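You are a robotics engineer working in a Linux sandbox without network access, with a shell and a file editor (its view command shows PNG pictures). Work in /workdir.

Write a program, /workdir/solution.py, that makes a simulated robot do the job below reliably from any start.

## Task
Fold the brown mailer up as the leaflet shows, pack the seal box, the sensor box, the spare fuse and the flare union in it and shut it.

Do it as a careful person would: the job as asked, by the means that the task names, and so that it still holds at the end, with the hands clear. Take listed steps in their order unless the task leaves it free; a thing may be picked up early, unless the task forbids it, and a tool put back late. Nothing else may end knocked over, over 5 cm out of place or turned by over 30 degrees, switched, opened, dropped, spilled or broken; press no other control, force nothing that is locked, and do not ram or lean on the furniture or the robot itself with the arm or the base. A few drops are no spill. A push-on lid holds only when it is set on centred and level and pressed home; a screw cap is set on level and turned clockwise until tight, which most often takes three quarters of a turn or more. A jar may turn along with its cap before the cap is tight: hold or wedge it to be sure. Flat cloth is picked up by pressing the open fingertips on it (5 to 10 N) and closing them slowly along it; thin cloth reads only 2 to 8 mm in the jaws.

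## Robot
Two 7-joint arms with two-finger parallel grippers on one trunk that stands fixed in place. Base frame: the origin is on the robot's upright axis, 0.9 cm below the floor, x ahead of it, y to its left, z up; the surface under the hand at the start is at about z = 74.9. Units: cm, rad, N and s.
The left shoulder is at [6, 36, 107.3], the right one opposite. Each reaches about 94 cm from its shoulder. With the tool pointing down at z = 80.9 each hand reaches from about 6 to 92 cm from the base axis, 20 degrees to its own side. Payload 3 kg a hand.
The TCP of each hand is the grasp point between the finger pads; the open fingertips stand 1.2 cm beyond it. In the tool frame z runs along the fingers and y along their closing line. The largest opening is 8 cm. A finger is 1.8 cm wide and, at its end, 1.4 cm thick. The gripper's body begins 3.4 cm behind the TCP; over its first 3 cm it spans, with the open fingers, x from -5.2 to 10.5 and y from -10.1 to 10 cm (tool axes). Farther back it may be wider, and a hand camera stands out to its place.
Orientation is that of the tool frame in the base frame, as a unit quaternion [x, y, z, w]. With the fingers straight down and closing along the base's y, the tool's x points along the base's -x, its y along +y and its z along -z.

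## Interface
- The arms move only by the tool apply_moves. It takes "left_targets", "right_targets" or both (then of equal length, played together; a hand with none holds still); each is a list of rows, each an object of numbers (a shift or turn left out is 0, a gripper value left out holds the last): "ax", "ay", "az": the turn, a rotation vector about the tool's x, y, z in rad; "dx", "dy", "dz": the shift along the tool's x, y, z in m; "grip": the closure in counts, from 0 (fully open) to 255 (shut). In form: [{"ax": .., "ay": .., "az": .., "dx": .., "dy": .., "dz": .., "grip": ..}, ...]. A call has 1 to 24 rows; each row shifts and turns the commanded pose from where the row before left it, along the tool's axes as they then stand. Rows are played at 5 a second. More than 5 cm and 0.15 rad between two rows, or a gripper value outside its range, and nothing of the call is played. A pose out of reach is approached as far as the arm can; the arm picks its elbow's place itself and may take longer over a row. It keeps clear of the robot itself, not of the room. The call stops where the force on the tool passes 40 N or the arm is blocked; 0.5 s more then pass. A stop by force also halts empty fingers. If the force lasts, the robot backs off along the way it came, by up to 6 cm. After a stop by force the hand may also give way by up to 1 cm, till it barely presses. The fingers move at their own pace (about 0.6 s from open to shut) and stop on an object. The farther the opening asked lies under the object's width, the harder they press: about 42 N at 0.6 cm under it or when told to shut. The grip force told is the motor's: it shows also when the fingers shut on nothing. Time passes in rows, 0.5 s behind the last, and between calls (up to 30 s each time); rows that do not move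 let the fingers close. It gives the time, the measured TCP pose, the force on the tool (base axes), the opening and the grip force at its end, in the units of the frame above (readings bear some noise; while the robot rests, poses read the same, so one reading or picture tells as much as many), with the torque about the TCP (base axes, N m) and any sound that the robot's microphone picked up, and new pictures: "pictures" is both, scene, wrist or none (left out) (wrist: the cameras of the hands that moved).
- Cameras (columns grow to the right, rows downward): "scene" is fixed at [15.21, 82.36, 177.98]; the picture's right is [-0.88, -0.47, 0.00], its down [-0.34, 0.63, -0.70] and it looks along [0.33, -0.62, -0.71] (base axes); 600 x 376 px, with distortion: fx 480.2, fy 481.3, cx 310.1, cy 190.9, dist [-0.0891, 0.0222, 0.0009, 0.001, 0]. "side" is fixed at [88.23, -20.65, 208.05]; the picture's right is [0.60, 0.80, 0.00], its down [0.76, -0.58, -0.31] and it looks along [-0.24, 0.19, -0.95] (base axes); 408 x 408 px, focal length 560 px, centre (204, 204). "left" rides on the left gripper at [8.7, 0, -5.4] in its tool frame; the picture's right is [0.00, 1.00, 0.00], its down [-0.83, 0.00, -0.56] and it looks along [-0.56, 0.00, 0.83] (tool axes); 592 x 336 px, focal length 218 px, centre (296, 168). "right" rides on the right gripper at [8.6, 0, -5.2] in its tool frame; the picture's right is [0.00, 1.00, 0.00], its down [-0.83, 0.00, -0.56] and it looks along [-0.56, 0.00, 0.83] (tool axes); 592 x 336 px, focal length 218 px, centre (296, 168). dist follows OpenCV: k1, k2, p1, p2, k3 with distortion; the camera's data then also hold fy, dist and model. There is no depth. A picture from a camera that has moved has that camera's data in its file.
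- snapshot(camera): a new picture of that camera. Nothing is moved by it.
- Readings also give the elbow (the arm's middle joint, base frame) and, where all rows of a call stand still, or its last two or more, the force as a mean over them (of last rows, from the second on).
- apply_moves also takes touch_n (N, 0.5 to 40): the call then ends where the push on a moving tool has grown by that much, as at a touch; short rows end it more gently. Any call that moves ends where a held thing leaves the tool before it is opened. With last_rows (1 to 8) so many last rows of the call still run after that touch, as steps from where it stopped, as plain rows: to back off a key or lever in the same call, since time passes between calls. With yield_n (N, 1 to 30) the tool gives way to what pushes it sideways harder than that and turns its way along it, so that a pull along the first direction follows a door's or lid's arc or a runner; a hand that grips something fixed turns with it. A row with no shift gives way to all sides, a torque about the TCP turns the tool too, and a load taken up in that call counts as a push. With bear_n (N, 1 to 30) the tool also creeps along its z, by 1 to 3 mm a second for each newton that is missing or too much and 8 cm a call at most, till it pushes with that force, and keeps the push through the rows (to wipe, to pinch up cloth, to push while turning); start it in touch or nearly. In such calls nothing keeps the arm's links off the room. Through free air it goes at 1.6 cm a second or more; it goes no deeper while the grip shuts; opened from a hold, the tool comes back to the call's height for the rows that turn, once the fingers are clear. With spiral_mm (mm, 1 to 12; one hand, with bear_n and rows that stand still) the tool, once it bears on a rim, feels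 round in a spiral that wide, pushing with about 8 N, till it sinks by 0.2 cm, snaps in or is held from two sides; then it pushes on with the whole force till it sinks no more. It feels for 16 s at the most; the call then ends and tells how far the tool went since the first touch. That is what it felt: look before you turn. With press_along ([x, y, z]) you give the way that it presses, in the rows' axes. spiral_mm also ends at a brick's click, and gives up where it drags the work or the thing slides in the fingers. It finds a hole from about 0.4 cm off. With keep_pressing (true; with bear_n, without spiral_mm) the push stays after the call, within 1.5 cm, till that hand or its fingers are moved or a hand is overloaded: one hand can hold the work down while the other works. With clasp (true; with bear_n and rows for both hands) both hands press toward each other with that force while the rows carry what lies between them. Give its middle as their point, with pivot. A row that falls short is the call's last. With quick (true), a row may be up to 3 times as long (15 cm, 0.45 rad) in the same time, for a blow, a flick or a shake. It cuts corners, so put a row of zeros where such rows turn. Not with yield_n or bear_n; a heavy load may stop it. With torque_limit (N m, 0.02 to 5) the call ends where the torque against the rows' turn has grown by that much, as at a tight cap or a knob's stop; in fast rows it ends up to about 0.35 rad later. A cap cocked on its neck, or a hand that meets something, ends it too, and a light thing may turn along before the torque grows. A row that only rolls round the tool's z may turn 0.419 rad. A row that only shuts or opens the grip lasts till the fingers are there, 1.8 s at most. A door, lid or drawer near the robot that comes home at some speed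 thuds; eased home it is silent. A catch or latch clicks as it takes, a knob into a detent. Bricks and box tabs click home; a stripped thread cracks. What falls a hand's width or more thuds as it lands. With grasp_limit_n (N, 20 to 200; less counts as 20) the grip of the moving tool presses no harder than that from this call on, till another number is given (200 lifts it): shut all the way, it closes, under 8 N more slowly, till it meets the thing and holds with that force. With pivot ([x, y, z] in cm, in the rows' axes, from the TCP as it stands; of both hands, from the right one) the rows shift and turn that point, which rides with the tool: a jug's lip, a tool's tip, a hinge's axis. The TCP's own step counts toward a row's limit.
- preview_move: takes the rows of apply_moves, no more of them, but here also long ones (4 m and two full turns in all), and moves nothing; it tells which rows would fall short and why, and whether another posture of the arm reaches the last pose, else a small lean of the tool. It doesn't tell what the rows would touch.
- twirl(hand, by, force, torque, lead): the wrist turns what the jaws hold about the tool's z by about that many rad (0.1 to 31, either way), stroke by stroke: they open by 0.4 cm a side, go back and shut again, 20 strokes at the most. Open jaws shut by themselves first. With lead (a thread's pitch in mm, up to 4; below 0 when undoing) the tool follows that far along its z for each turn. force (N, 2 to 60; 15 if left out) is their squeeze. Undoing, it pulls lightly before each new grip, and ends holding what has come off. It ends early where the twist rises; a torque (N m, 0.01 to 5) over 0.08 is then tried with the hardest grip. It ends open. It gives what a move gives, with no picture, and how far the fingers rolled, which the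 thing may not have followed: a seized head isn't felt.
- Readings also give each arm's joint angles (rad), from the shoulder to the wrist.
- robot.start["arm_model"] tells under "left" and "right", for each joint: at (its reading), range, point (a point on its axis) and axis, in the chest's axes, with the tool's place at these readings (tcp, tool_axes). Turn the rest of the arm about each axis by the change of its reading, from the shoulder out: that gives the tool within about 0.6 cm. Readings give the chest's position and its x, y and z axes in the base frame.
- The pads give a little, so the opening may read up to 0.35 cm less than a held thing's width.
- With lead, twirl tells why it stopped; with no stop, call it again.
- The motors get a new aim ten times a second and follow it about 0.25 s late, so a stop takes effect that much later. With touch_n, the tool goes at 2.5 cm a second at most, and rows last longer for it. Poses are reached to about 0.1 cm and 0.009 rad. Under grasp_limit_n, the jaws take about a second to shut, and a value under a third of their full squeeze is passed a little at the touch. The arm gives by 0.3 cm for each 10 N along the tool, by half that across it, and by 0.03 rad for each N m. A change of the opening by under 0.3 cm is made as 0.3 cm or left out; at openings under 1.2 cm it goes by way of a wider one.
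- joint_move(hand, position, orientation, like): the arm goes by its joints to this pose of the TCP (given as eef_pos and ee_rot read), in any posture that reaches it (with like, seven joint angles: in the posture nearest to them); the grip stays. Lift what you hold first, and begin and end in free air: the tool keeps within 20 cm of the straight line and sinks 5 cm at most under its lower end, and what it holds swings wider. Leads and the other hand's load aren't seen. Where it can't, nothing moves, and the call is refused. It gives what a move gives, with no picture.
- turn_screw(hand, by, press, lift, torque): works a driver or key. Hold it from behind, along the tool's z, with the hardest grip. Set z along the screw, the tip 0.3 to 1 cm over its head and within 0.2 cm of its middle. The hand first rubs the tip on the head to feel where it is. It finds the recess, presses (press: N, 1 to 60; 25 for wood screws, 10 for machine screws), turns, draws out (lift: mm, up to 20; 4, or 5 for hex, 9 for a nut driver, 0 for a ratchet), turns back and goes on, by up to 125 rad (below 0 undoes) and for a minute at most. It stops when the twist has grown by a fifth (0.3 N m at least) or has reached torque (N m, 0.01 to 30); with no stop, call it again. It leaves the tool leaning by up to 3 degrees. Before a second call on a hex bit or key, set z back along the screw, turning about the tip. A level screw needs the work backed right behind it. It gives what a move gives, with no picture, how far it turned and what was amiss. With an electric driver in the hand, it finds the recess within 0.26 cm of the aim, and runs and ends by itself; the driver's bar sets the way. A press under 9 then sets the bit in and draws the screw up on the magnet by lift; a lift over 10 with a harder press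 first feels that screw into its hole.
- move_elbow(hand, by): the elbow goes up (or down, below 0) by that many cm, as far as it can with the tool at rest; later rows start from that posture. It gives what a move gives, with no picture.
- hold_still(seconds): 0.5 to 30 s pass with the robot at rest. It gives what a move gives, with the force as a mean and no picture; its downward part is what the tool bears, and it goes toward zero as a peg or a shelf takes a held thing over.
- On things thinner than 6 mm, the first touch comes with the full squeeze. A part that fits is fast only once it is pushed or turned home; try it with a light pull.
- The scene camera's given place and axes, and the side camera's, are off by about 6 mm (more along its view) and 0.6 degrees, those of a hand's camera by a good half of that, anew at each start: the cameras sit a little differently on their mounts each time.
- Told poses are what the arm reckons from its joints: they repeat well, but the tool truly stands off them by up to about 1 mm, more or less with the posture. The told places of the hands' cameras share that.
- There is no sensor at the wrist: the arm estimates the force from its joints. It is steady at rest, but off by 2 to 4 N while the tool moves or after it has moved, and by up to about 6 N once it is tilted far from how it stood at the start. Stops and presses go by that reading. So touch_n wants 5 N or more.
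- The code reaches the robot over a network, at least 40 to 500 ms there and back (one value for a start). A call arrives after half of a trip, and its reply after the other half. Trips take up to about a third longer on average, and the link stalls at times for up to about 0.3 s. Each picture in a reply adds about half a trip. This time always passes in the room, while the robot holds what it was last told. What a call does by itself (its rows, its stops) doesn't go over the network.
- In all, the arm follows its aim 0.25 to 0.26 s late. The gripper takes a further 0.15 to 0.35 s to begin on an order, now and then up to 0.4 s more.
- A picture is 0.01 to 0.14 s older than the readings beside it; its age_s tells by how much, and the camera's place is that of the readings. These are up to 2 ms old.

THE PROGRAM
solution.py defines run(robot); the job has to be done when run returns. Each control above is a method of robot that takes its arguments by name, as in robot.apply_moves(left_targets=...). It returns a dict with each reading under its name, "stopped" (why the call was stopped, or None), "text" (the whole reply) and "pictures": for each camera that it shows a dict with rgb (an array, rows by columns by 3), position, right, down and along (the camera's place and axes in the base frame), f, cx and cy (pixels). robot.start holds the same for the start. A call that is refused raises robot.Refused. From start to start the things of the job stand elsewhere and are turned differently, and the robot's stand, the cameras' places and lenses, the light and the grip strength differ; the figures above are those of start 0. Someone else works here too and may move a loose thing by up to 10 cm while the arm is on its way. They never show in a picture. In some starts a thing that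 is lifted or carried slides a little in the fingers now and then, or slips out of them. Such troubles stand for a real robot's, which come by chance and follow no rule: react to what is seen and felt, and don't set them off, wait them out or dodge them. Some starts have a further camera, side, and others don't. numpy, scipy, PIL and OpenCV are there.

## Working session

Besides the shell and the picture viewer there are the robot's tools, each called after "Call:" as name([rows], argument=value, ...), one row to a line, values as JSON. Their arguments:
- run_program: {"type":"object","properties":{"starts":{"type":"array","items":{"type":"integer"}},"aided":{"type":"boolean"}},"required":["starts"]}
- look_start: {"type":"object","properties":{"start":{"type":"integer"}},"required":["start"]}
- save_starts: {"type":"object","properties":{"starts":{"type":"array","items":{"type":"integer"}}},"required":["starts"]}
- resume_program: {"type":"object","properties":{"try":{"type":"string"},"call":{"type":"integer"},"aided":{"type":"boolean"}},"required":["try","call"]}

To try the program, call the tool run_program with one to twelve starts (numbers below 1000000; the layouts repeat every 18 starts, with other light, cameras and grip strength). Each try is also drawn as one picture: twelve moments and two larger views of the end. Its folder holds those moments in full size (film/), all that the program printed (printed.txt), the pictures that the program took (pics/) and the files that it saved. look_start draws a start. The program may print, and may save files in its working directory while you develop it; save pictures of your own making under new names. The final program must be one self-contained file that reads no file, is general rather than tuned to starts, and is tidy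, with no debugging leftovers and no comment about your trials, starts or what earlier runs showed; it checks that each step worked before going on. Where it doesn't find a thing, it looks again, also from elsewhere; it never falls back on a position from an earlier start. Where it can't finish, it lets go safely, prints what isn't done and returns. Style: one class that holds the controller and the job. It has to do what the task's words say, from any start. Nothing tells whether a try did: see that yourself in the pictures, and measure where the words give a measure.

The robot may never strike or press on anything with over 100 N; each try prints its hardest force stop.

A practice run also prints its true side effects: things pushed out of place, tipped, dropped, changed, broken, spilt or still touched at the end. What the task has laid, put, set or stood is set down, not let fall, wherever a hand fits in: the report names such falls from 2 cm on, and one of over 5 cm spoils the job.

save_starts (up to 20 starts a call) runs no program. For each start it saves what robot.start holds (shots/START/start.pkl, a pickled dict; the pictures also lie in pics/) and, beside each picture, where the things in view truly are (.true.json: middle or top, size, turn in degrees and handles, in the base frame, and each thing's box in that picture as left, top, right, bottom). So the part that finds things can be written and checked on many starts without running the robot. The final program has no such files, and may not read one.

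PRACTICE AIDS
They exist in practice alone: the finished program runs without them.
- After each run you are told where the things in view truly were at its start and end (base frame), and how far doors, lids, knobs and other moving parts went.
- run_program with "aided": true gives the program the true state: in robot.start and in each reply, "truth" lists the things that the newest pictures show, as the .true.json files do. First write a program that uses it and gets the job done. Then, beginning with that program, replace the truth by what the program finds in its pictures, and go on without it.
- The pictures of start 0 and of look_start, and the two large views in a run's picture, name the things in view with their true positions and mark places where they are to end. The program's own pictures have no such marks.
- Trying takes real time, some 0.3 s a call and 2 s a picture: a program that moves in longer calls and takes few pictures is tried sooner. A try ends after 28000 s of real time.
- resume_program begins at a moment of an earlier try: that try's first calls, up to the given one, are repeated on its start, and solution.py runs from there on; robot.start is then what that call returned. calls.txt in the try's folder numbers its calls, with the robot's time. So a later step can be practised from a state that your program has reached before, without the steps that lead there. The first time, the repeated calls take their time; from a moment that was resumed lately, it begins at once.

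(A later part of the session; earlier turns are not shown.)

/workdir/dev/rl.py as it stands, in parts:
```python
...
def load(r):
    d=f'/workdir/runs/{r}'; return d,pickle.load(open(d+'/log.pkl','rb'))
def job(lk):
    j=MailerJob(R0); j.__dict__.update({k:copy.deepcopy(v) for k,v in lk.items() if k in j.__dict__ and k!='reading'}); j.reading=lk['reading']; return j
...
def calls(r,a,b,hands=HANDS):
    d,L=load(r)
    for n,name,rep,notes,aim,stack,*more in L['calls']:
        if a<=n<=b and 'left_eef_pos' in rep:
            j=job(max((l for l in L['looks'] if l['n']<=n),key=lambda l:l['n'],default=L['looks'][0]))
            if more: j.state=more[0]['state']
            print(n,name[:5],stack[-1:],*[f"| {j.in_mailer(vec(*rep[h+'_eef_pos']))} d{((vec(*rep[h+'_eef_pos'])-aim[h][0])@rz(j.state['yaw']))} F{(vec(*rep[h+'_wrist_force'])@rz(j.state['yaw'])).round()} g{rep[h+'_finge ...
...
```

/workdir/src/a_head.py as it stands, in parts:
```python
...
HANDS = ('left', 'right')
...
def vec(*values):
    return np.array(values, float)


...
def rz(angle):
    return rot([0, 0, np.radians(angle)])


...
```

```bash
cd /workdir && cat src/g_parts.py; cat dev/rl.py dev/wrap.py dev/x.py; ls runs | tail -25
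```

```text
    # ---------------------------------------------------------------- handling the parts

    def bench(self):
        """Where the mailer stands, square to the robot, once its front and back walls are up."""
        ends = self.table_outline[..., 1]
        return vec(max(55, self.table_origin[0] + 8.5), (ends.min() + ends.max()) / 12, self.state['z'])

    def edge_place(self, inward):
        """A point so far in from the table's front edge, ahead and not too near the left shoulder."""
        along = 10 * np.tan(np.radians(self.table_yaw + 90)) + max(0, 39 - self.table_origin[0])
        return self.from_table(along, inward)

    def edge_pose(self):
        """The place and yaw at which the blank's front wall overhangs the table."""
        return self.edge_place(4.7), self.table_yaw + EDGE_SKEW

    def work_zones(self):
        """Convex outlines of what the mailer and the hands have yet to sweep close over the table."""
        zones = [self.bench() + cuboid((-8, 40), (-27, 27), (0,)),
                 self.bench() + cuboid((1, 3), (-37, 37), (0,))]
        if self.state['back'] < 60:
            circle = self.edge_place(TURNING_PLACE) + [rz(angle) @ (25.5, 0, 0) for angle in range(0, 360, 20)]
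            edge = self.edge_place(7) + cuboid((-23, 23), (-7, 7), (0,)) @ rz(self.table_yaw).T
            zones.append(np.vstack([circle, edge, self.corners(self.state)]))
        return [cv2.convexHull(zone[:, :2].astype(np.float32)) for zone in zones]

    @staticmethod
    def distance_from(zones, point):
        return -max(cv2.pointPolygonTest(zone, (point[0], point[1]), True) for zone in zones)

    def parts_in_the_way(self):
        zones = self.work_zones()
        return [name for name in PARTS
                if name not in self.parts or self.distance_from(zones, self.parts[name]['at']) < 4.5]

    def parking_place(self, name, hand):
        """A free place on the hand's side of the table, outside the work zones."""
        zones, handy = self.work_zones(), vec(55, -38 * SIDE[hand], self.state['z'])
        others = [part['at'] for other, part in self.parts.items() if other != name]

        def crowding(place):
            return max(0, 6 - self.table_margin(place), 6.5 - self.distance_from(zones, place),
                       *(10.5 - np.linalg.norm(place - other) for other in others))

        best = min((self.from_table(along * SIDE[hand], inward)
                    for along in range(20, 70) for inward in range(6, 36, 2)),
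                   key=lambda place: 20 * crowding(place) + np.linalg.norm(place - handy)
                   + 0.3 * np.linalg.norm(place - self.parts[name]['at']))
        if crowding(best) > 1.5:
            raise RuntimeError(f'there is no free place for the {name}')
        return best

    @staticmethod
    def grasp_way(place, heading, pitch, height, gap=None):
        """Fingertips at a height over a place, the tool leaning by pitch toward its heading."""
        axes = rz(heading) @ ry(pitch) @ down(0)
        return place + vec(0, 0, height) - axes @ TIP, axes, gap

    def plan_grasp(self, name):
        """The hand, heading and pitch with which a part is reached, the plainest first."""
        part, plans = self.parts[name], []
        near = 'left' if part['at'][1] > 0 else 'right'
        facing = 180 + wrap(part['yaw'], 180)
        for skew, pitch, hand, flip in itertools.product(
                (0, 22, -22), (GRASP_PITCH, 22, -15, -35), (near, OTHER[near]), (0, 180)):
            if part['at'][1] * SIDE[hand] > 8:
                continue
            heading = facing + flip + skew
            ease, _ = self.best_posture(hand, self.approach_ways(part['at'], heading, pitch))
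            plans.append((ease, hand, heading, pitch))
            if ease > 0.35:
                break
        if max(plans)[0] < 0:
            raise RuntimeError(f'the {name} is out of reach')
        return max(plans)[1:]

    def approach_ways(self, place, heading, pitch):
        position, axes, _ = self.grasp_way(place, heading, pitch, 0.5)
        return [(position - 11 * axes[:, 2], axes, 8), (position, axes, None)]

    def room_for_fingers(self, name, heading):
        """The place along a part and the opening that keep the fingers off the other parts."""
        part, options = self.parts[name], []
        for shift, spare in itertools.product((0, 1.3, -1.3), (2.6, 1.2)):
            place = part['at'] + rz(part['yaw']) @ (shift, 0, 0)
            gap = min(part['width'] + spare + 0.05 * abs(wrap(heading - part['yaw'], 180)), 8)
            fingers = place + cuboid((-1.2, 1.2), (-gap / 2 - 1.5, gap / 2 + 1.5), (0,)) @ rz(heading).T
            room = [(abs((fingers - other['at']) @ rz(other['yaw']))[:, :2]
                     - (max(other['length'], 6.2) / 2, other['width'] / 2)).max(axis=1).min()
                    for other in self.parts.values() if other is not part]
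            options.append((min([0.5, *room]), place, gap))
        return max(options, key=lambda option: option[0])[1:]

    def pick(self, name, hand, heading, pitch, onward):
        """Take a close look at a part, grip it across its width and lift it off the table."""
        before = self.parts.pop(name)
        approach = self.approach_ways(before['at'], heading, pitch)
        self.prepare(hand, approach + onward)
        self.go(hand, approach[0])
        self.note_parts(self.look(hand))
        part = self.parts.get(name)
        if (part is None or np.linalg.norm(part['at'] - before['at']) > 3
                or abs(wrap(part['yaw'] - before['yaw'], 180)) > 25):
            self.go(hand, self.lifted(hand, 12))
            raise RuntimeError(f'the {name} is not where it was')
        heading += wrap(part['yaw'] - before['yaw'], 180)
        place, gap = self.room_for_fingers(name, heading)
        height = self.grip_height(name, pitch)
        self.go(hand, self.grasp_way(place, heading, pitch, 3.4, gap), step=2.5)
        if not self.go(hand, self.grasp_way(place, heading, pitch, height), step=0.5, touch_n=12):
            raise RuntimeError(f'the fingers met something beside the {name}')
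        self.grip(hand, 0, rows=3, grasp_limit_n=20)
        del self.parts[name]
        self.go(hand, self.lifted(hand, CARRY_HEIGHT), step=1, loaded=True)
        self.check_held(name, hand)

    @staticmethod
    def grip_height(name, pitch):
        return PACKING[name][1] if pitch == GRASP_PITCH else 0.8

    def check_held(self, name, hand):
        if not 1.0 < self.gap(hand) < PARTS[name]['size'][1] + 1.8:
            raise RuntimeError(f'the {name} is not in the fingers')

    def park(self, name):
        """Move a part out of the way, to lie so that it is easily taken again."""
        hand, heading, pitch = self.plan_grasp(name)
        place = self.parking_place(name, hand)
        facing = 180 if pitch > 0 else heading
        height = self.grip_height(name, pitch)
        over, laid = (self.grasp_way(place, facing, pitch, height + up) for up in (CARRY_HEIGHT, 0.05))
        self.pick(name, hand, heading, pitch, [over, laid])
        self.go(hand, over, step=3, loaded=True)
        self.check_held(name, hand)
        self.go(hand, laid, step=0.5, touch_n=12)
        self.grip(hand, self.gap(hand) + 1.5)
        self.go(hand, over, self.approach_ways(place, facing, pitch)[0], step=2.5)
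        self.note_parts(self.look(hand))

    def clear_a_part(self):
        name = self.parts_in_the_way()[0]
        for unseen in PARTS:
            if unseen not in self.parts:
                self.search_part(unseen)
        self.withdraw(*HANDS)
        if name in self.parts_in_the_way():
            self.park(name)

    def free_span(self):
        """The widest range of the mailer's x that the packed parts and the lid's wings leave free."""
        taken = sorted([(-10, -7.45), *self.packed.values(), (7.45, 10)])
        return max(((left[1] + 0.25, right[0] - 0.25) for left, right in zip(taken, taken[1:])), key=np.diff)

    def carry_ways(self, name):
        """Waypoints low over the table to beside the box, well round its open lid."""
        x, y, _ = self.in_mailer(self.parts[name]['at'])
        route = [(26, y), (26, -1), (17, -1)] if y > 0 else [(17, -1)]
        return [self.way((*point, PACKING[name][1] + CARRY_HEIGHT), PACKING_AXES, side=np.sign(x))
                for point in route]

    def packing_ways(self, name, side, width):
        """Waypoints up over a side wall, to over a part's place in the box and down there.

        Toward an end of the box the hand rolls inward, so that its body dips between the walls.
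        The last part is held high, since the fingers have to stay over its neighbours.
        """
        end, height = PACKING[name]
        low, high = self.free_span()
        middle = {-1: low + width / 2, 0: (low + high) / 2, 1: high - width / 2}[end]
        roll = ry(-15 * end)
        lower_edge = vec(middle - end * width / 2, 0.4, CARD + 0.05 if end else 2.45 - height)
        tips = lower_edge + roll @ (end * width / 2, 0, height)
        return [self.way((15 * side, -1, 8.6), PACKING_AXES), self.way((*tips[:2], 8.6), roll @ PACKING_AXES),
                self.way(tips, roll @ PACKING_AXES)]

    def make_room(self, name):
        """Slide the box aside if a part lies too near it for the width of a hand."""
        place, part = self.bench(), self.parts[name]['at']
        hand = 'left' if self.in_mailer(part)[0] > 0 else 'right'
        place[1] += np.clip(part[1] - 26 * SIDE[hand] - place[1], -18, 18)
        if abs(self.in_mailer(part)[0]) < 23 and abs(self.in_mailer(place)[0]) > 2:
            self.hold_front(hand, 1.3, place, -90)
            self.release(hand)
            self.inspect()

    def pack(self, name, hand, heading):
        """Bring a part to the box, find the box anew and lay the part in it, from front to back."""
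        carry, side = self.carry_ways(name), np.sign(self.in_mailer(self.parts[name]['at'])[0])
        self.pick(name, hand, heading, GRASP_PITCH, carry + self.packing_ways(name, side, self.parts[name]['width']))
        self.go(hand, *carry, step=3, loaded=True)
        self.exits[hand] = [self.lifted(hand, 0.2 - CARRY_HEIGHT), (None, None, 6), self.lifted(hand, 12)]
        self.inspect()
        self.check_held(name, hand)
        del self.exits[hand]
        *over, laid = self.packing_ways(name, side, self.gap(hand) + 0.2)
        self.go(hand, *over, step=3, loaded=True)
        self.check_held(name, hand)
        self.go(hand, laid, step=0.5, touch_n=12)
        self.grip(hand, self.gap(hand) + 0.8, rows=3)
        self.go(hand, (self.aim[hand][0] - 2.5 * laid[1][:, 2], None, None), step=1)
        self.go(hand, self.lifted(hand, 7))
        self.look_into_box(hand)

    def pack_a_part(self):
        """Take the next step with the next part: find it, make it easy to take, or pack it."""
        name = next(name for name in PACKING if name not in self.packed)
        if name not in self.parts:
            self.look_into_box('right')
            if name not in self.packed:
                self.search_part(name)
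            return
        self.make_room(name)
        hand, heading, pitch = self.plan_grasp(name)
        if pitch == GRASP_PITCH and abs(wrap(heading - self.parts[name]['yaw'], 180)) < 1:
            self.pack(name, hand, heading)
        else:
            self.park(name)

    def look_into_box(self, hand):
        """Note which parts lie on the floor of the box, and how far each reaches left and right."""
        self.go(hand, self.way((0, -0.5, 15), down(-90), gap=8))
        views, self.packed = self.confirm(), {}
        for name in PARTS:
            part = self.spot_part(name, views)
            if part and self.is_in_box(part['at']):
                size = vec(part['length'], max(part['width'], 2.2), 0) / 2
                xs = self.in_mailer(part['at'] + cuboid(*zip(-size, size)) @ rz(part['yaw']).T)[:, 0]
                self.packed[name] = xs.min(), xs.max()
                self.parts.pop(name, None)

    def is_in_box(self, point):
        return (abs(self.in_mailer(point))[:2] < (9, 5.5)).all()
"""replay helpers for a run folder"""
import glob,pickle,sys,json,copy
exec(''.join(open(f).read() for f in sorted(glob.glob('/workdir/src/*.py'))))
np.set_printoptions(precision=2,suppress=True,linewidth=220)
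class R0:
    start=pickle.load(open('/workdir/shots/0/start.pkl','rb'))
def load(r):
    d=f'/workdir/runs/{r}'; return d,pickle.load(open(d+'/log.pkl','rb'))
def job(lk):
    j=MailerJob(R0); j.__dict__.update({k:copy.deepcopy(v) for k,v in lk.items() if k in j.__dict__ and k!='reading'}); j.reading=lk['reading']; return j
def pic(d,lk):
    fs=sorted(glob.glob(f"{d}/pics/*_{lk['hand']}.json")); i=[l['n'] for l in lk['all'] if l['hand']==lk['hand']].index(lk['n'])
    c=[f for f in fs if np.allclose(json.load(open(f))['position'],lk['pos'],atol=.011)]
    f=min(c,key=lambda f:abs(fs.index(f)-i-.6)); p=json.load(open(f)); p['rgb']=cv2.imread(f[:-4]+'png')[...,::-1]; p['file']=f[:-4]+'png'; return p
def look(r,n):
    d,L=load(r); lk=min(L['looks'],key=lambda l:abs(l['n']-n)); lk['all']=L['looks']; j=job(lk); p=pic(d,lk); v=j.make_view(lk['hand'],p); v['rgb']=p['rgb']; v['file']=p['file']; v['truth']=lk['truth']; return j,v
def calls(r,a,b,hands=HANDS):
    d,L=load(r)
    for n,name,rep,notes,aim,stack,*more in L['calls']:
        if a<=n<=b and 'left_eef_pos' in rep:
            j=job(max((l for l in L['looks'] if l['n']<=n),key=lambda l:l['n'],default=L['looks'][0]))
            if more: j.state=more[0]['state']
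            print(n,name[:5],stack[-1:],*[f"| {j.in_mailer(vec(*rep[h+'_eef_pos']))} d{((vec(*rep[h+'_eef_pos'])-aim[h][0])@rz(j.state['yaw']))} F{(vec(*rep[h+'_wrist_force'])@rz(j.state['yaw'])).round()} g{rep[h+'_finger_gap']}" for h in hands],*[x[:60] for x in notes])
def overlay(j,v):
    im=np.ascontiguousarray(v['rgb'][...,::-1]); px=j.project(v,j.corners(j.state))
    for q in np.split(px,PANEL_ENDS[1:-1]): cv2.polylines(im,[cv2.convexHull(q.round().astype(np.int32))],True,(0,255,0),1)
    return im
TN={'front':'front wall','back':'back wall','lid':'lid','tuck':'tuck flap'}
for _h in HANDS: TN.update({f'{_h} {a}':f'{_h} {b}' for a,b in (('front ear','front ear'),('back ear','back ear'),('wing','lid wing'),('wall','outer wall'),('top','wall top'),('liner','inner wall'))})
def set_truth(j,T):
    m=T['brown mailer']; j.state.update(x=m['centre'][0],y=m['centre'][1],yaw=m['yaw']); miss=[]
    for n,t in TN.items():
        if 'brown mailer '+t in T: j.state[n]=T['brown mailer '+t]['now']
        else: miss.append(n)
    return miss


# ======== development wrapper (not part of the final program)
import pickle, time, copy, traceback, base64
np.set_printoptions(precision=2, suppress=True, linewidth=200)
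TN={'front':'front wall','back':'back wall','lid':'lid','tuck':'tuck flap'}
for _h in HANDS: TN.update({f'{_h} {a}':f'{_h} {b}' for a,b in (('front ear','front ear'),('back ear','back ear'),('wing','lid wing'),('wall','outer wall'),('top','wall top'),('liner','inner wall'))})
KEEP=('aim','state','tints','calibrated','table_origin','table_yaw','table_outline','parts','packed','locked','exits')
class Spy:
    def __init__(s,robot):
        s.r=robot; s.start=robot.start; s.Refused=robot.Refused; s.n=0; s.truth={}; s.calls=[]; s.t=0; s.fresh=set(); s.note(robot.start)
    def note(s,rep):
        s.t=rep.get('time',s.t)
        for t in rep.get('truth') or []: s.truth[t['name']]=t; s.fresh.add(t['name'])
    def __getattr__(s,name):
        def call(**kw):
            s.n+=1
            if name!='snapshot': s.fresh=set()
            rep=getattr(s.r,name)(**kw); s.note(rep)
            s.calls.append((s.n,name,{k:v for k,v in rep.items() if k not in ('pictures','truth','text','arm_model')},[l for l in rep['text'].splitlines() if l.startswith(('heard','stopped in')) or 'out of reach' in l],copy.deepcopy(s.job.aim),list(s.job.stack),{k:copy.deepcopy(getattr(s.job,k)) for k in ('state','exits','locked')}))
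            return rep
        return call
class Dev(MailerJob):
    def __init__(s,robot):
        s.lines=[]; s.stack=[]; s.looks=[]; s.marks={}; s.steps=0; s.skip=0
        super().__init__(Spy(robot)); s.robot.job=s
    def say(s,*a): s.lines.append(f'{s.robot.n} t{s.robot.t:.0f} '+' '.join(str(x) for x in a))
    def make_view(s,hand,p):
        s.looks.append(dict(n=s.robot.n,hand=hand,pos=list(p['position']),reading={k:v for k,v in s.reading.items() if k.startswith(HANDS)},truth={k:s.robot.truth[k] for k in s.robot.fresh},stack=list(s.stack),**{k:copy.deepcopy(getattr(s,k)) for k in KEEP}))
        return super().make_view(hand,p)
    def locate(s,views,creases=()):
        fit=super().locate(views,creases); s.report(f'fit {fit:.2f}'); return fit
    def refine(s,views,spread):
        b=s.corners(s.state)[:8]; fit=super().refine(views,spread)
        if spread.get('x')==1.0: s.say('  confirm',round(fit,2),round(abs(s.corners(s.state)[:8]-b).max(),2))
        return fit
    def report(s,tag):
        T=s.robot.truth; st=s.state; m=T.get('brown mailer'); ab=lambda n:''.join(w[0] for w in TN.get(n,'B').split())
        e=f"err {st['x']-m['centre'][0]:.2f} {st['y']-m['centre'][1]:.2f} {st['z']+.15-m['centre'][2]:.2f} {wrap(st['yaw']-m['yaw']):.1f} tilt {m['tilt']}" if m else ''
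        tr=lambda n:T['brown mailer '+TN[n]]['now'] if 'brown mailer '+TN.get(n,'') in s.robot.fresh else None
        s.say(tag,f"({st['x']:.1f},{st['y']:.1f},{st['yaw']:.1f})",e,*[f"{ab(n)}={st[n]:.0f}"+('' if tr(n) is None else f"/{tr(n):.0f}") for n in PANELS if (abs(st[n])>2.5 or abs(tr(n) or 0)>2.5) and not (s.is_locked(n) and abs((tr(n) or 90)-90)<4)])
    def survey(s):
        super().survey(); s.report(f"survey scale {s.state['scale']:.4f} edge {s.table_origin[0]:.1f} {s.table_yaw:.1f}")
    def until(s,goal,*a,**k):
        s.steps+=1
        if s.steps<s.skip: return
        if s.steps>LAST: raise SystemExit
        s.marks[s.steps]=(s.robot.n,s.robot.t,{k:copy.deepcopy(getattr(s,k)) for k in KEEP}); s.say('== step',s.steps,goal)
        return super().until(goal,*a,**k)
    def release(s,*h):
        if s.steps>=s.skip: super().release(*h)
    def back_off(s):
        s.say('!!',traceback.format_exc().strip().splitlines()[-1][:200],[f'{f.name}:{f.lineno}' for f in traceback.extract_tb(__import__('sys').exc_info()[2]) if f.name not in ('inner','go','move','until')])
        if DEBUG_LOOK: s.look(*HANDS); s.report('at failure')
        super().back_off()
def _trace(name):
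    f=getattr(Dev,name)
    def inner(s,*a,**k):
        s.stack.append(name); n0=len(s.robot.calls)
        try: return f(s,*a,**k)
        finally:
            s.stack.pop(); C=[c for c in s.robot.calls[n0:] if 'left_wrist_force' in c[2]]
            s.say(' ',name,*[x if isinstance(x,str) else round(float(x)) for x in a if isinstance(x,(str,int,float))],'Fmax',*[round(max([np.linalg.norm(c[2][h+'_wrist_force']) for c in C],default=0)) for h in HANDS],*[l[:110] for c in C for l in c[3] if c[5][-1]==name],
                  *({'pick':[s.gap(h) for h in HANDS],'look_into_box':[(n[:4],np.round(v,1).tolist(),*([s.in_mailer(vec(*s.robot.truth[n]['centre'])).round(1).tolist(),s.robot.truth[n]['yaw'],s.robot.truth[n]['tilt']] if n in s.robot.truth else [])) for n,v in s.packed.items()]}.get(name,[])))
    setattr(Dev,name,inner)
for _n in 'feel_table search_part pick park pack look_into_box drag_toward_edge hold_front crease_back raise_front raise_back fold_back_ear fold_front_ear right_back_wall roll_side gather_side make_room lock_side open_lid fold_wing fold_tuck shut_lid'.split(): _trace(_n)
def run(robot):
    j=Dev(robot); t0=time.time(); c0=time.process_time()
    if RESUME:
        j.skip,n,d=pickle.loads(base64.b64decode(RESUME)); j.__dict__.update(d); j.robot.n=n
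    try: j.run()
    except SystemExit: pass
    except Exception: print(traceback.format_exc())
    finally:
        j.say('real',round(time.time()-t0),'cpu',round(time.process_time()-c0))
        open('log.txt','w').write('\n'.join(j.lines)+'\n'); pickle.dump(dict(calls=j.robot.calls,looks=j.looks,marks=j.marks),open('log.pkl','wb'))
"""x.py RUN CALL file.py : solution.py = src + wrap + experiment(j) begun from the logged state at that call"""
import sys,glob,pickle,base64
r,n,f=sys.argv[1],int(sys.argv[2]),sys.argv[3]
L=pickle.load(open(f'/workdir/runs/{r}/log.pkl','rb'))
lk=max((l for l in L['looks'] if l['n']<=n),key=lambda l:l['n']); c=[c for c in L['calls'] if c[0]==n][0]
d={k:lk[k] for k in ('state','tints','calibrated','table_origin','table_yaw','table_outline','parts','packed','locked','exits')}; d['aim']=c[4]
if len(c)>6: d.update(c[6])
src=''.join(open(f).read() for f in sorted(glob.glob('/workdir/src/*.py')))+open('/workdir/dev/wrap.py').read()
src+=f"LAST=99\nDEBUG_LOOK=0\nRESUME={base64.b64encode(pickle.dumps((0,n,d)))!r}\n"+'''
def T(j,tag,hand,*names,cams=('scene',)):
    for c in cams: j.robot.snapshot(camera=c)
    tr=[j.robot.truth['brown mailer '+TN[n]]['now'] if 'brown mailer '+TN[n] in j.robot.fresh else None for n in names]; R=rz(j.state['yaw'])
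    print(j.robot.n,tag,j.in_mailer(j.pose(hand)[0]),'d',(j.pose(hand)[0]-j.aim[hand][0])@R,'F',(vec(*j.reading[hand+'_wrist_force'])@R).round(),'g',j.gap(hand),j.reading[hand+'_grip_force'],*tr,'clicks',j.clicks,(j.reading['stopped'] or '')[:90])
'''+open(f).read()+"\nDev.run=experiment\n"
compile(src,'s','exec'); open('/workdir/solution.py','w').write(src)
045_start202
045_start203
045_start204
045_start205
045_start206
045_start207
045_start208
045_start209
045_start210
045_start211
046_start212
046_start213
046_start214
046_start215
046_start216
046_start217
047_start217
048_start212
048_start213
048_start214
048_start215
048_start216
048_start217
048_start218
048_start219
```

```bash
cd /workdir && grep -n -A16 "step 11" runs/048_start213/log.txt | cut -c1-330; python - <<'E'
import sys; sys.path.insert(0,'dev')
from rl import *
import glob
for r in sorted(glob.glob('runs/048_*')+glob.glob('runs/046_*')):
    r=r.split('/')[1]
    d,L=load(r)
    rows=[c for c in L['calls'] if c[5][-1:]==['roll_side'] ]
    # group
    idx=[i for i,c in enumerate(rows) if c[1]=='joint_move']
    for i in idx:
        seq=rows[i+1:i+7]
        out=[]
        for n,name,rep,notes,aim,stack,more in seq:
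            j=job(L['looks'][0]); j.state=more['state']
            h=[x for x in HANDS if x not in more['exits']][0]
            out.append(f"{n}:{(vec(*rep[h+'_wrist_force'])@rz(j.state['yaw'])).round().astype(int)}")
        print(r[-3:],h,f"wall {j.state[h+' wall']:.0f}",*out[:5])
E
```

```text
62:207 t444 == step 11 lock the left side
63-208 t444 fit 0.99 (54.9,-0.8,-90.1) err -0.10 0.02 -0.01 -0.1 tilt 0 fw=89/90 bw=83/85 l=3/1 lfe=91/91 lbe=89 rfe=91/90 rbe=89/89
64-208 t444   hold_front right 7 -90 Fmax 0 0
65-212 t453   right_back_wall left Fmax 3 9
66-223 t481   roll_side left Fmax 6 9 stopped in row 24 (left hand): the force on the tool passed its limit at 44 N (the readings are from after the stopped in row 6 (left hand): the force on the tool passed its limit at 48 N (the readings are from after the 
67-223 t481   lock_side left Fmax 6 9
68-223 t481 !! RuntimeError: stopped in row 6 (left hand): the force on the tool passed its limit at 48 N (the readings are from after the stop); the commanded pose is now the measured one ['<lambda>:1481', 'lock_side:1287', 'roll_side:1258']
69-225 t481 at failure (54.9,-0.8,-90.1) err -0.00 4.22 -0.01 -0.1 tilt 0 fw=89/91 bw=83/90 l=3 lfe=91/92 lbe=89/91 low=60/1 lwt=50/0 liw=70/1 rfe=91/89 rbe=89/89
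70-235 t495 fit 0.87 (54.9,-5.0,-89.8) err -0.09 -0.04 -0.01 0.2 tilt 0 fw=89 bw=88 lfe=92 lbe=89 low=-5 lwt=48 liw=68/1 rfe=92/89 rbe=90/89
71-239 t501   confirm 0.71 0.09
72-244 t507 fit 0.77 (54.9,-1.0,-90.2) err -0.12 -0.12 -0.01 -0.2 tilt 0 fw=89/90 bw=87/88 lfe=92/91 lbe=89 low=-5 lwt=48 liw=68 rfe=92/89 rbe=90/89
73-244 t507   hold_front right 7 -90 Fmax 1 9
74-248 t516   right_back_wall left Fmax 2 9
75-257 t540   roll_side left Fmax 5 10
76-268 t569   lock_side left Fmax 24 15 heard: click, click
77-270 t571 fit 0.99 (54.8,-1.1,-90.0) err -0.16 -0.26 -0.01 0.0 tilt 0 rfe=92/89 rbe=90/89
78-270 t571 == step 12 lock the right side
212 left wall 60 250:[-1  0  2] 251:[ 0  1 -1] 252:[-5  1  1] 253:[-2  1 -1] 254:[-2 -1  0]
212 right wall 60 280:[-1  1  0] 281:[1 0 2] 282:[2 2 1] 283:[ 1  2 -1] 284:[2 1 1]
213 left wall 60 215:[-1  0  0] 216:[-2  1 -1] 217:[-5  1 -1] 218:[-1  1 -2] 219:[-2 -1  1]
213 right wall 60 247:[ 1 -2  2] 248:[ 0 -1  2] 249:[ 1 -1  0] 250:[ 1 -1  0] 251:[ 1 -2  1]
214 left wall 60 211:[ 0 -2 -2] 212:[-1 -2 -1] 213:[-4 -1  0] 214:[-1 -1 -3] 215:[-2  0  1]
214 right wall 60 243:[ 2 -1 -2] 244:[ 2 -1 -1] 245:[ 3 -1 -1] 246:[ 3 -1 -2] 247:[1 0 1]
215 left wall 60 222:[ 0 -2 -2] 223:[-1 -2 -3] 224:[-5 -1 -2] 225:[ 0 -1 -3] 226:[-5 -1  1]
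215 right wall 60 262:[ 0  2 -2] 263:[ 1  2 -1] 264:[ 3  2 -1] 265:[ 1  1 -3] 266:[ 2  1 -1]
216 left wall 60 236:[-1  0 -3] 237:[-1  1  0] 238:[-7  2 -1] 239:[-3  1 -2] 240:[-2  1  2]
216 right wall 60 272:[ 3 -1  0] 273:[4 0 0] 274:[5 0 0] 275:[4 0 0] 276:[3 1 1]
217 left wall 60 208:[ 1 -1  2] 209:[0 1 1] 210:[-4  3  1] 211:[0 1 1] 212:[0 1 1]
217 right wall 60 242:[ 1 -1  1] 243:[2 1 1] 244:[4 2 0] 245:[ 2  0 -1] 246:[ 2 -1 -1]
212 left wall 60 259:[0 0 1] 260:[-2  0  0] 261:[-3  2  0] 262:[-1  0  0] 263:[-3  1  0]
212 right wall 60 292:[-2  0  2] 293:[0 0 1] 294:[ 3 -1  1] 295:[ 2  0 -2] 296:[0 0 0]
213 left wall 60 215:[ 0  1 -1] 216:[-1  0 -1] 217:[-5  1  0] 218:[ 0  1 -2] 219:[-1  0 -2]
213 left wall 60 251:[-1  0  0] 252:[-1  0 -1] 253:[-4  2 -1] 254:[-2  1 -3] 255:[-1  0 -1]
213 right wall 60 284:[ 0 -1  1] 285:[ 1 -2  1] 286:[ 1 -1  0] 287:[ 1 -1  0] 288:[2 0 2]
214 left wall 60 206:[ 1 -1 -1] 207:[-1 -2 -2] 208:[-5  0 -2] 209:[-1 -1 -4] 210:[-2  0  0]
214 right wall 60 239:[ 3 -1 -1] 240:[ 1 -1  0] 241:[ 2 -1 -1] 242:[ 2 -2 -2] 243:[1 0 0]
215 left wall 60 222:[ 0  0 -2] 223:[-1 -1 -1] 224:[-6 -1 -3] 225:[ 0  0 -5] 226:[-2  1  0]
215 right wall 60 257:[1 1 0] 258:[ 2  1 -2] 259:[ 2  1 -2] 260:[ 3  2 -1] 261:[ 2  1 -2]
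216 left wall 60 236:[-1  0 -2] 237:[-2  0 -1] 238:[-6  1  0] 239:[-1  0 -2] 240:[-2  1  2]
216 right wall 60 269:[ 2 -1  2] 270:[ 2 -2  1] 271:[4 0 1] 272:[3 0 0] 273:[4 0 1]
217 left wall 60 224:[-1  1  2] 225:[0 1 0] 226:[-2  2  1] 227:[1 1 0] 228:[0 0 1]
217 right wall 60 259:[0 0 2] 260:[2 0 1] 261:[ 4  0 -1] 262:[ 1  0 -2] 263:[3 1 0]
218 left wall 60 233:[ 2 -1  1] 234:[ 1 -1  1] 235:[-3  0  0] 236:[ 0 -1  0] 237:[0 0 0]
218 right wall 60 266:[0 0 3] 267:[0 1 2] 268:[2 0 1] 269:[ 1 -1  0] 270:[1 1 2]
219 left wall 60 222:[0 1 2] 223:[0 2 1] 224:[-5  2  2] 225:[-2  1  0] 226:[-1  1  2]
219 right wall 60 255:[ 1 -3  0] 256:[ 3 -2  1] 257:[ 3 -2  0] 258:[ 3 -2 -2] 259:[ 3 -2 -1]
```

```bash
cd /workdir && python - <<'E'
import sys; sys.path.insert(0,'dev')
from rl import *
calls('048_start213',207,224)
print()
calls('048_start213',249,258)
E
sed -n 205,226p runs/048_start213/calls.txt | cut -c1-200; ls runs/048_start213 runs/048_start213/film; grep -il "moved\|someone" runs/048_start213/*.txt
```

```text
209 joint ['right_back_wall'] | [-25.24  -1.01  30.91] d[0.03 0.   0.  ] F[ 1. -0.  0.] g7.98 | [ 6.69 -5.55  4.84] d[-0.01  0.05  0.24] F[ 1. -2.  9.] g0.3
210 apply ['right_back_wall'] | [-7.98 15.88 20.67] d[ 0.02 -0.02 -0.03] F[-0. -0. -1.] g7.98 | [ 6.68 -5.55  4.84] d[-0.02  0.05  0.24] F[-1. -2.  7.] g0.3
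211 apply ['right_back_wall'] | [-8.01  3.9  20.72] d[-0.01  0.    0.02] F[ 0.  3. -1.] g7.98 | [ 6.66 -5.63  4.83] d[-0.04 -0.03  0.23] F[ 0. -4.  7.] g0.3
212 apply ['right_back_wall'] | [-8.04 10.87 27.26] d[-0.04 -0.03  0.07] F[ 0. -1. -2.] g7.98 | [ 6.66 -5.55  4.82] d[-0.04  0.05  0.22] F[ 0. -2.  6.] g0.3
213 apply ['roll_side'] | [-25.14  -0.96  30.89] d[ 0.09  0.05 -0.02] F[ 0. -1. -1.] g7.98 | [ 6.66 -5.55  4.82] d[-0.04  0.05  0.22] F[-0. -2.  6.] g0.3
214 joint ['roll_side'] | [-25.23  -0.97  30.89] d[ 0.    0.04 -0.02] F[ 1. -1. -2.] g7.98 | [ 6.65 -5.55  4.82] d[-0.05  0.05  0.22] F[-1. -2.  8.] g0.3
215 apply ['roll_side'] | [-30.01   2.01   7.81] d[-0.06  0.02  0.08] F[-0.  1. -1.] g4.6 | [ 6.68 -5.58  4.81] d[-0.02  0.02  0.21] F[-0. -1.  5.] g0.3
216 apply ['roll_side'] | [-25.52   2.04   2.94] d[-0.    0.05  0.04] F[-1.  0. -1.] g4.6 | [ 7.29 -5.56  6.44] d[-0.    0.04 -0.05] F[ 2. -1. -0.] g0.3
217 apply ['roll_side'] | [-22.29   2.04   3.07] d[-0.14  0.05  0.05] F[-5.  1. -0.] g4.6 | [ 7.44 -5.58  6.4 ] d[ 0.15  0.02 -0.09] F[ 4. -2. -0.] g0.3
218 apply ['roll_side'] | [-21.08   2.01   5.62] d[0.05 0.02 0.09] F[-0.  1. -2.] g4.6 | [ 6.68 -5.63  4.62] d[-0.02 -0.03  0.02] F[-2. -1.  0.] g0.3
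219 apply ['roll_side'] | [-12.71  -1.19  12.  ] d[0.01 0.02 0.11] F[-1.  0. -2.] g4.6 | [ 6.73 -5.58  4.61] d[0.03 0.02 0.01] F[-0. -0. -0.] g0.3
220 apply ['roll_side'] | [-7.49 -0.82  6.04] d[0.31 0.38 1.98] F[1. 1. 1.] g4.6 | [ 6.76 -5.58  4.61] d[0.06 0.02 0.01] F[ 2. -0.  0.] g0.3 stopped in row 24 (left hand): the force on the tool passed 
221 apply ['roll_side'] | [-7.58 -0.85  6.08] d[-0.09 -0.02  0.04] F[0. 0. 2.] g4.6 | [ 6.71 -5.51  4.63] d[0.01 0.09 0.03] F[ 3. -1.  0.] g0.3
222 apply ['roll_side'] | [-7.51 -0.72  5.97] d[0.29 0.49 2.4 ] F[1. 2. 3.] g4.6 | [ 6.69 -5.52  4.63] d[-0.01  0.08  0.03] F[ 0. -1.  1.] g0.3 stopped in row 6 (left hand): the force on the tool passed i
223 apply ['roll_side'] | [-7.53 -0.69  5.98] d[-0.02  0.03  0.01] F[ 1. -0.  6.] g4.6 | [ 6.68 -5.54  4.66] d[-0.02  0.06  0.06] F[ 0. -0.  1.] g0.3

249 apply ['roll_side'] | [-25.3   -1.18  30.96] d[ 0.02 -0.11  0.05] F[ 1. -1. -1.] g7.98 | [ 6.47 -5.51  4.9 ] d[-0.05  0.02  0.3 ] F[ 2. -1.  8.] g0.3
250 joint ['roll_side'] | [-25.31  -1.12  30.93] d[ 0.01 -0.05  0.02] F[ 0.  0. -1.] g7.98 | [ 6.47 -5.51  4.89] d[-0.05  0.02  0.29] F[ 1. -1.  9.] g0.3
251 apply ['roll_side'] | [-29.94   2.03   7.73] d[0.01 0.04 0.  ] F[-1. -0.  0.] g4.6 | [ 6.45 -5.51  4.89] d[-0.07  0.02  0.29] F[ 2. -1.  8.] g0.3
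252 apply ['roll_side'] | [-25.53   2.03   2.94] d[-0.02  0.04  0.04] F[-1. -0. -1.] g4.6 | [ 7.12 -5.53  6.52] d[ 0.   -0.    0.01] F[ 1. -2.  0.] g0.3
253 apply ['roll_side'] | [-22.31   2.07   3.07] d[-0.16  0.08  0.05] F[-4.  2. -1.] g4.6 | [ 7.21 -5.53  6.46] d[ 0.09 -0.   -0.05] F[ 3. -2.  0.] g0.3
254 apply ['roll_side'] | [-21.2    2.01   5.55] d[-0.07  0.02  0.02] F[-2.  1. -3.] g4.6 | [ 6.49 -5.5   4.87] d[-0.03  0.03  0.27] F[ 2. -2.  9.] g0.3
255 apply ['roll_side'] | [-12.76  -1.24  11.93] d[-0.04 -0.03  0.04] F[-1. -0. -1.] g4.6 | [ 6.5  -5.51  4.87] d[-0.02  0.02  0.27] F[ 0. -1.  9.] g0.3
256 apply ['roll_side'] | [-7.81 -1.16  4.15] d[-0.02  0.05  0.08] F[ 1. -1.  0.] g4.6 | [ 6.52 -5.49  4.87] d[0.   0.04 0.27] F[ 2. -1. 10.] g0.3
257 apply ['roll_side'] | [-7.77 -1.18  3.72] d[0.02 0.03 0.14] F[ 1. -1.  0.] g4.64 | [ 6.52 -5.49  4.87] d[0.   0.04 0.27] F[ 2. -1.  9.] g0.3
258 apply ['lock_side'] | [-9.26 -1.16  3.71] d[0.04 0.05 0.13] F[ 4. -1. -2.] g2.89 | [ 6.39 -5.54  4.89] d[-0.13 -0.01  0.29] F[-1.  0.  8.] g0.3
205 441.8 s apply_moves
206 443.7 s apply_moves
207 443.8 s snapshot
208 444.1 s snapshot
209 445.4 s joint_move
210 448.2 s apply_moves
211 450.7 s apply_moves
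212 453.3 s apply_moves
213 455.9 s apply_moves
214 457.8 s joint_move
215 461.8 s apply_moves
216 463.4 s apply_moves
217 464.9 s apply_moves
218 466.7 s apply_moves
219 471.5 s apply_moves
220 477.2 s apply_moves
221 478.0 s apply_moves
222 479.8 s apply_moves
223 480.6 s apply_moves
224 480.7 s snapshot
225 480.9 s snapshot
226 482.6 s apply_moves
runs/048_start213:
calls.txt
film
film.png
log.pkl
log.txt
pics
printed.txt
solution.py

runs/048_start213/film:
00_0s.png
01_41s.png
02_65s.png
03_99s.png
04_146s.png
05_222s.png
06_288s.png
07_408s.png
08_573s.png
09_748s.png
10_831s.png
11_962s.png
```

```bash
cd /workdir && python - <<'E'
import sys; sys.path.insert(0,'dev')
from rl import *
import glob
out=[]
for r in sorted(glob.glob('runs/0[34]*')):
    r=r.split('/')[1]
    try: d,L=load(r)
    except Exception: continue
    rows=[c for c in L['calls'] if c[5][-1:]==['roll_side'] ]
    idx=[i for i,c in enumerate(rows) if c[1]=='joint_move']
    for i in idx:
        seq=rows[i+1:i+7]
        if len(seq)<6: continue
        c=seq[3]; e=seq[4]
        h=min(HANDS,key=lambda h:c[2][h+'_finger_gap'])
        out.append((round(c[2][h+'_eef_pos'][2]-c[4][h][0][2],2),round(e[2][h+'_eef_pos'][2]-e[4][h][0][2],2),r,h))
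out.sort(); print(len(out)); print([(float(a),float(b),r,h) for a,b,r,h in out[:14]]); print(np.percentile([o[0] for o in out],[5,25,50,95]))
E
grep -l "stopped in" runs/0[34]*/log.txt | xargs grep -h "stopped in row" | grep -v '!!' | awk '{print $3}' | sort | uniq -c
```

```text
      2 drag_toward_edge
     26 lock_side
     12 pack
      2 park
      6 pick
      1 raise_front
      4 roll_side
      5 shut_lidTraceback (most recent call last):
  File "<stdin>", line 9, in <module>
TypeError: list indices must be integers or slices, not str
```

```bash
cd /workdir && python - <<'E'
import sys; sys.path.insert(0,'dev')
from rl import *
import glob
out=[]
for r in sorted(glob.glob('runs/0[34]*')):
    r=r.split('/')[1]
    try: d,L=load(r); L['calls']
    except Exception: continue
    rows=[c for c in L['calls'] if c[5][-1:]==['roll_side'] ]
    idx=[i for i,c in enumerate(rows) if c[1]=='joint_move']
    for i in idx:
        seq=rows[i+1:i+7]
        if len(seq)<6: continue
        c=seq[3]; e=seq[4]
        h=min(HANDS,key=lambda h:c[2][h+'_finger_gap'])
        out.append((round(c[2][h+'_eef_pos'][2]-c[4][h][0][2],2),round(e[2][h+'_eef_pos'][2]-e[4][h][0][2],2),r,h))
out.sort(); print(len(out)); print([(float(a),float(b),r,h) for a,b,r,h in out[:14]]); print(np.percentile([o[0] for o in out],[5,25,50,95]))
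E
grep "stopped in row" runs/04*/log.txt runs/03[6-9]*/log.txt | grep -v '!!' | sed 's/the force on the tool passed its limit//g; s/(the readings are from after the//g; s/stopped in //g' | cut -c1-210
```

```text
108
[(0.02, 0.01, '048_start213', 'right'), (0.06, 0.06, '046_start213', 'left'), (0.12, 0.11, '046_start215', 'left'), (0.17, 0.16, '046_start214', 'left'), (0.19, 0.19, '038_start2', 'right'), (0.19, 0.19, '046_start212', 'right'), (0.2, 0.2, '042_start139', 'right'), (0.2, 0.2, '048_start217', 'left'), (0.2, 0.21, '043_start137', 'left'), (0.21, 0.19, '046_start213', 'right'), (0.21, 0.2, '039_start125', 'right'), (0.21, 0.2, '043_start143', 'left'), (0.21, 0.21, '039_start119', 'left'), (0.21, 0.21, '046_start215', 'right')]
[0.19 0.26 0.28 0.35]
runs/042_start126/log.txt:330 t689   pick sensor box left 179 8 Fmax 3 3 row 4 (left hand): the held thing left the tool; the commanded pose is now the measured one 2.92 8.01
runs/042_start126/log.txt:453 t939   shut_lid Fmax 24 10 row 3 (left hand):  at 40 N  
runs/042_start128/log.txt:220 t452   lock_side right Fmax 15 20 heard: click, click row 7 (right hand): the held thing left the tool; the commanded pose is now the measured one
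runs/042_start128/log.txt:270 t578   lock_side left Fmax 20 17 heard: click, click row 9 (left hand): the held thing left the tool; the commanded pose is now the measured one
runs/042_start128/log.txt:439 t889   shut_lid Fmax 11 11 row 2 (left hand):  at 40 N  
runs/042_start130/log.txt:228 t476   lock_side left Fmax 20 16 heard: click, click row 8 (left hand): the held thing left the tool; the commanded pose is now the measured one
runs/042_start131/log.txt:195 t456   lock_side right Fmax 13 17 heard: click, click row 8 (right hand): the held thing left the tool; the commanded pose is now the measured one
runs/042_start131/log.txt:250 t618   lock_side left Fmax 23 18 row 8 (left hand): the held thing left the tool; the commanded pose is now the measured one heard: click, click
runs/042_start131/log.txt:319 t741   pack sensor box Fmax 3 3 row 4 (left hand): the force on the tool changed by as much as was asked; the commanded pose now li
runs/042_start132/log.txt:181 t362   lock_side right Fmax 17 18 heard: click, click row 9 (right hand): the held thing left the tool; the commanded pose is now the measured one
runs/042_start132/log.txt:278 t552   pack seal box Fmax 3 2 row 4 (left hand): the force on the tool changed by as much as was asked; the commanded pose now li
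runs/042_start134/log.txt:233 t580   roll_side left Fmax 4 7 row 6 (right hand):  at 49 N 
runs/042_start134/log.txt:313 t737   pack seal box Fmax 3 2 row 12 (left hand): the held thing left the tool; the commanded pose is now the measured one
runs/042_start135/log.txt:268 t672   lock_side left Fmax 17 14 heard: click, click row 8 (left hand): the held thing left the tool; the commanded pose is now the measured one
runs/042_start136/log.txt:332 t661   pack sensor box Fmax 2 6 row 1 (left hand): the held thing left the tool; the commanded pose is now the measured one
runs/042_start139/log.txt:283 t690   lock_side left Fmax 22 18 heard: click, click row 9 (left hand): the held thing left the tool; the commanded pose is now the measured one
runs/042_start139/log.txt:360 t827   pack sensor box Fmax 5 2 row 5 (left hand): the held thing left the tool; the commanded pose is now the measured one
runs/043_start137/log.txt:411 t870   shut_lid Fmax 22 11 row 3 (left hand):  at 40 N  
runs/043_start141/log.txt:210 t438   lock_side right Fmax 17 19 heard: click, click row 9 (right hand): the held thing left the tool; the commanded pose is now the measured one
runs/043_start142/log.txt:241 t528   lock_side left Fmax 20 13 row 5 (left hand): the held thing left the tool; the commanded pose is now the measured one heard: click, click
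runs/043_start142/log.txt:318 t644   pack sensor box left 225 Fmax 2 3 row 11 (left hand): the held thing left the tool; the commanded pose is now the measured one
runs/043_start146/log.txt:310 t686   pack seal box left 97 Fmax 3 3 row 11 (left hand): the held thing left the tool; the commanded pose is now the measured one
runs/043_start151/log.txt:117 t184   raise_front Fmax 23 30 row 3 (right hand):  at 40 N 
runs/043_start151/log.txt:303 t599   pack sensor box left 236 Fmax 3 5 row 6 (left hand): the held thing left the tool; the commanded pose is now the measured one
runs/046_start213/log.txt:231 t498   lock_side left Fmax 28 13 row 7 (left hand): the held thing left the tool; the commanded pose is now the measured one heard: click, click
runs/046_start213/log.txt:265 t564   lock_side right Fmax 16 30 row 3 (right hand): the held thing left the tool; the commanded pose is now the measured one heard: click, click
runs/046_start213/log.txt:316 t641   pack seal box left 180 Fmax 2 2 row 15 (left hand): the force on the tool changed by as much as was asked; the commanded pose now l
runs/046_start214/log.txt:227 t480   lock_side left Fmax 27 12 heard: click, click row 7 (left hand): the held thing left the tool; the commanded pose is now the measured one
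runs/046_start215/log.txt:246 t517   lock_side left Fmax 24 14 heard: click, click row 8 (left hand): the held thing left the tool; the commanded pose is now the measured one
runs/046_start215/log.txt:280 t584   lock_side right Fmax 16 25 row 4 (right hand): the held thing left the tool; the commanded pose is now the measured one heard: click, click
runs/046_start216/log.txt:328 t756   pack seal box left 181 Fmax 3 4 row 5 (left hand): the held thing left the tool; the commanded pose is now the measured one
runs/046_start217/log.txt:226 t500   lock_side left Fmax 27 17 row 4 (left hand): the held thing left the tool; the commanded pose is now the measured one row 3 (left hand): the held thing left the tool; the co
runs/048_start213/log.txt:223 t481   roll_side left Fmax 6 9 row 24 (left hand):  at 44 N  row 6 (left hand):  at 48 N  
runs/048_start213/log.txt:372 t748   pack sensor box left 180 Fmax 3 3 row 15 (left hand): the force on the tool changed by as much as was asked; the commanded pose now l
runs/048_start215/log.txt:286 t602   lock_side right Fmax 15 24 row 6 (right hand): the held thing left the tool; the commanded pose is now the measured one heard: click, click
runs/048_start217/log.txt:28 t36   park sensor box Fmax 3 3 row 4 (left hand): the held thing left the tool; the commanded pose is now the measured one
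runs/048_start217/log.txt:243 t530   lock_side left Fmax 24 16 heard: click, click row 8 (left hand): the held thing left the tool; the commanded pose is now the measured one
runs/048_start219/log.txt:28 t32   park sensor box Fmax 3 3 row 1 (left hand): the held thing left the tool; the commanded pose is now the measured one
runs/036_start3/log.txt:56 t82   drag_toward_edge Fmax 13 9 row 6 (left hand):  at 40 N  
runs/036_start3/log.txt:73 t108   drag_toward_edge Fmax 13 9 row 4 (left hand):  at 40 N  
runs/037_start0/log.txt:435 t862   shut_lid Fmax 12 15 row 8 (left hand):  at 40 N  
runs/038_start13/log.txt:227 t443   lock_side right Fmax 8 3 row 3 (right hand):  at 40 N 
runs/038_start13/log.txt:259 t497   roll_side right Fmax 10 4 row 22 (right hand):  at 49 N (the readings are from after th
runs/038_start13/log.txt:291 t552   roll_side right Fmax 11 6 row 22 (right hand):  at 50 N (the readings are from after th
runs/038_start16/log.txt:236 t576   lock_side left Fmax 26 6 row 2 (left hand):  at 46 N  
runs/038_start2/log.txt:327 t697   pack seal box Fmax 4 2 row 14 (left hand): the held thing left the tool; the commanded pose is now the measured one
runs/038_start2/log.txt:340 t711   pick seal box left 180 8 Fmax 3 3 row 6 (left hand): the force on the tool changed by as much as was asked; the commanded pose now li 6.22 7.99
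runs/038_start2/log.txt:353 t726   pick seal box left 180 8 Fmax 3 2 row 6 (left hand): the force on the tool changed by as much as was asked; the commanded pose now li 6.25 7.99
runs/038_start2/log.txt:366 t742   pick seal box left 179 8 Fmax 3 2 row 6 (left hand): the force on the tool changed by as much as was asked; the commanded pose now li 6.14 7.99
runs/038_start2/log.txt:379 t757   pick seal box left 179 8 Fmax 3 1 row 6 (left hand): the force on the tool changed by as much as was asked; the commanded pose now li 6.25 7.99
runs/038_start2/log.txt:392 t772   pick seal box left 179 8 Fmax 2 3 row 6 (left hand): the force on the tool changed by as much as was asked; the commanded pose now li 6.36 7.99
runs/039_start109/log.txt:231 t521   lock_side right Fmax 9 25 row 1 (right hand): the held thing left the tool; the commanded pose is now the measured one
runs/039_start109/log.txt:466 t1012   shut_lid Fmax 20 13 row 3 (left hand):  at 40 N  
runs/039_start112/log.txt:214 t456   lock_side right Fmax 11 29 row 11 (right hand): the held thing left the tool; the commanded pose is now the measured one
runs/039_start117/log.txt:279 t585   lock_side right Fmax 7 27 row 14 (right hand): the held thing left the tool; the commanded pose is now the measured one
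runs/039_start122/log.txt:267 t615   lock_side right Fmax 7 26 row 1 (right hand): the held thing left the tool; the commanded pose is now the measured one
runs/039_start122/log.txt:293 t686   lock_side right Fmax 5 25 row 3 (right hand): the held thing left the tool; the commanded pose is now the measured one
runs/039_start16/log.txt:252 t616   lock_side right Fmax 9 24 row 5 (right hand): the held thing left the tool; the commanded pose is now the measured one
```

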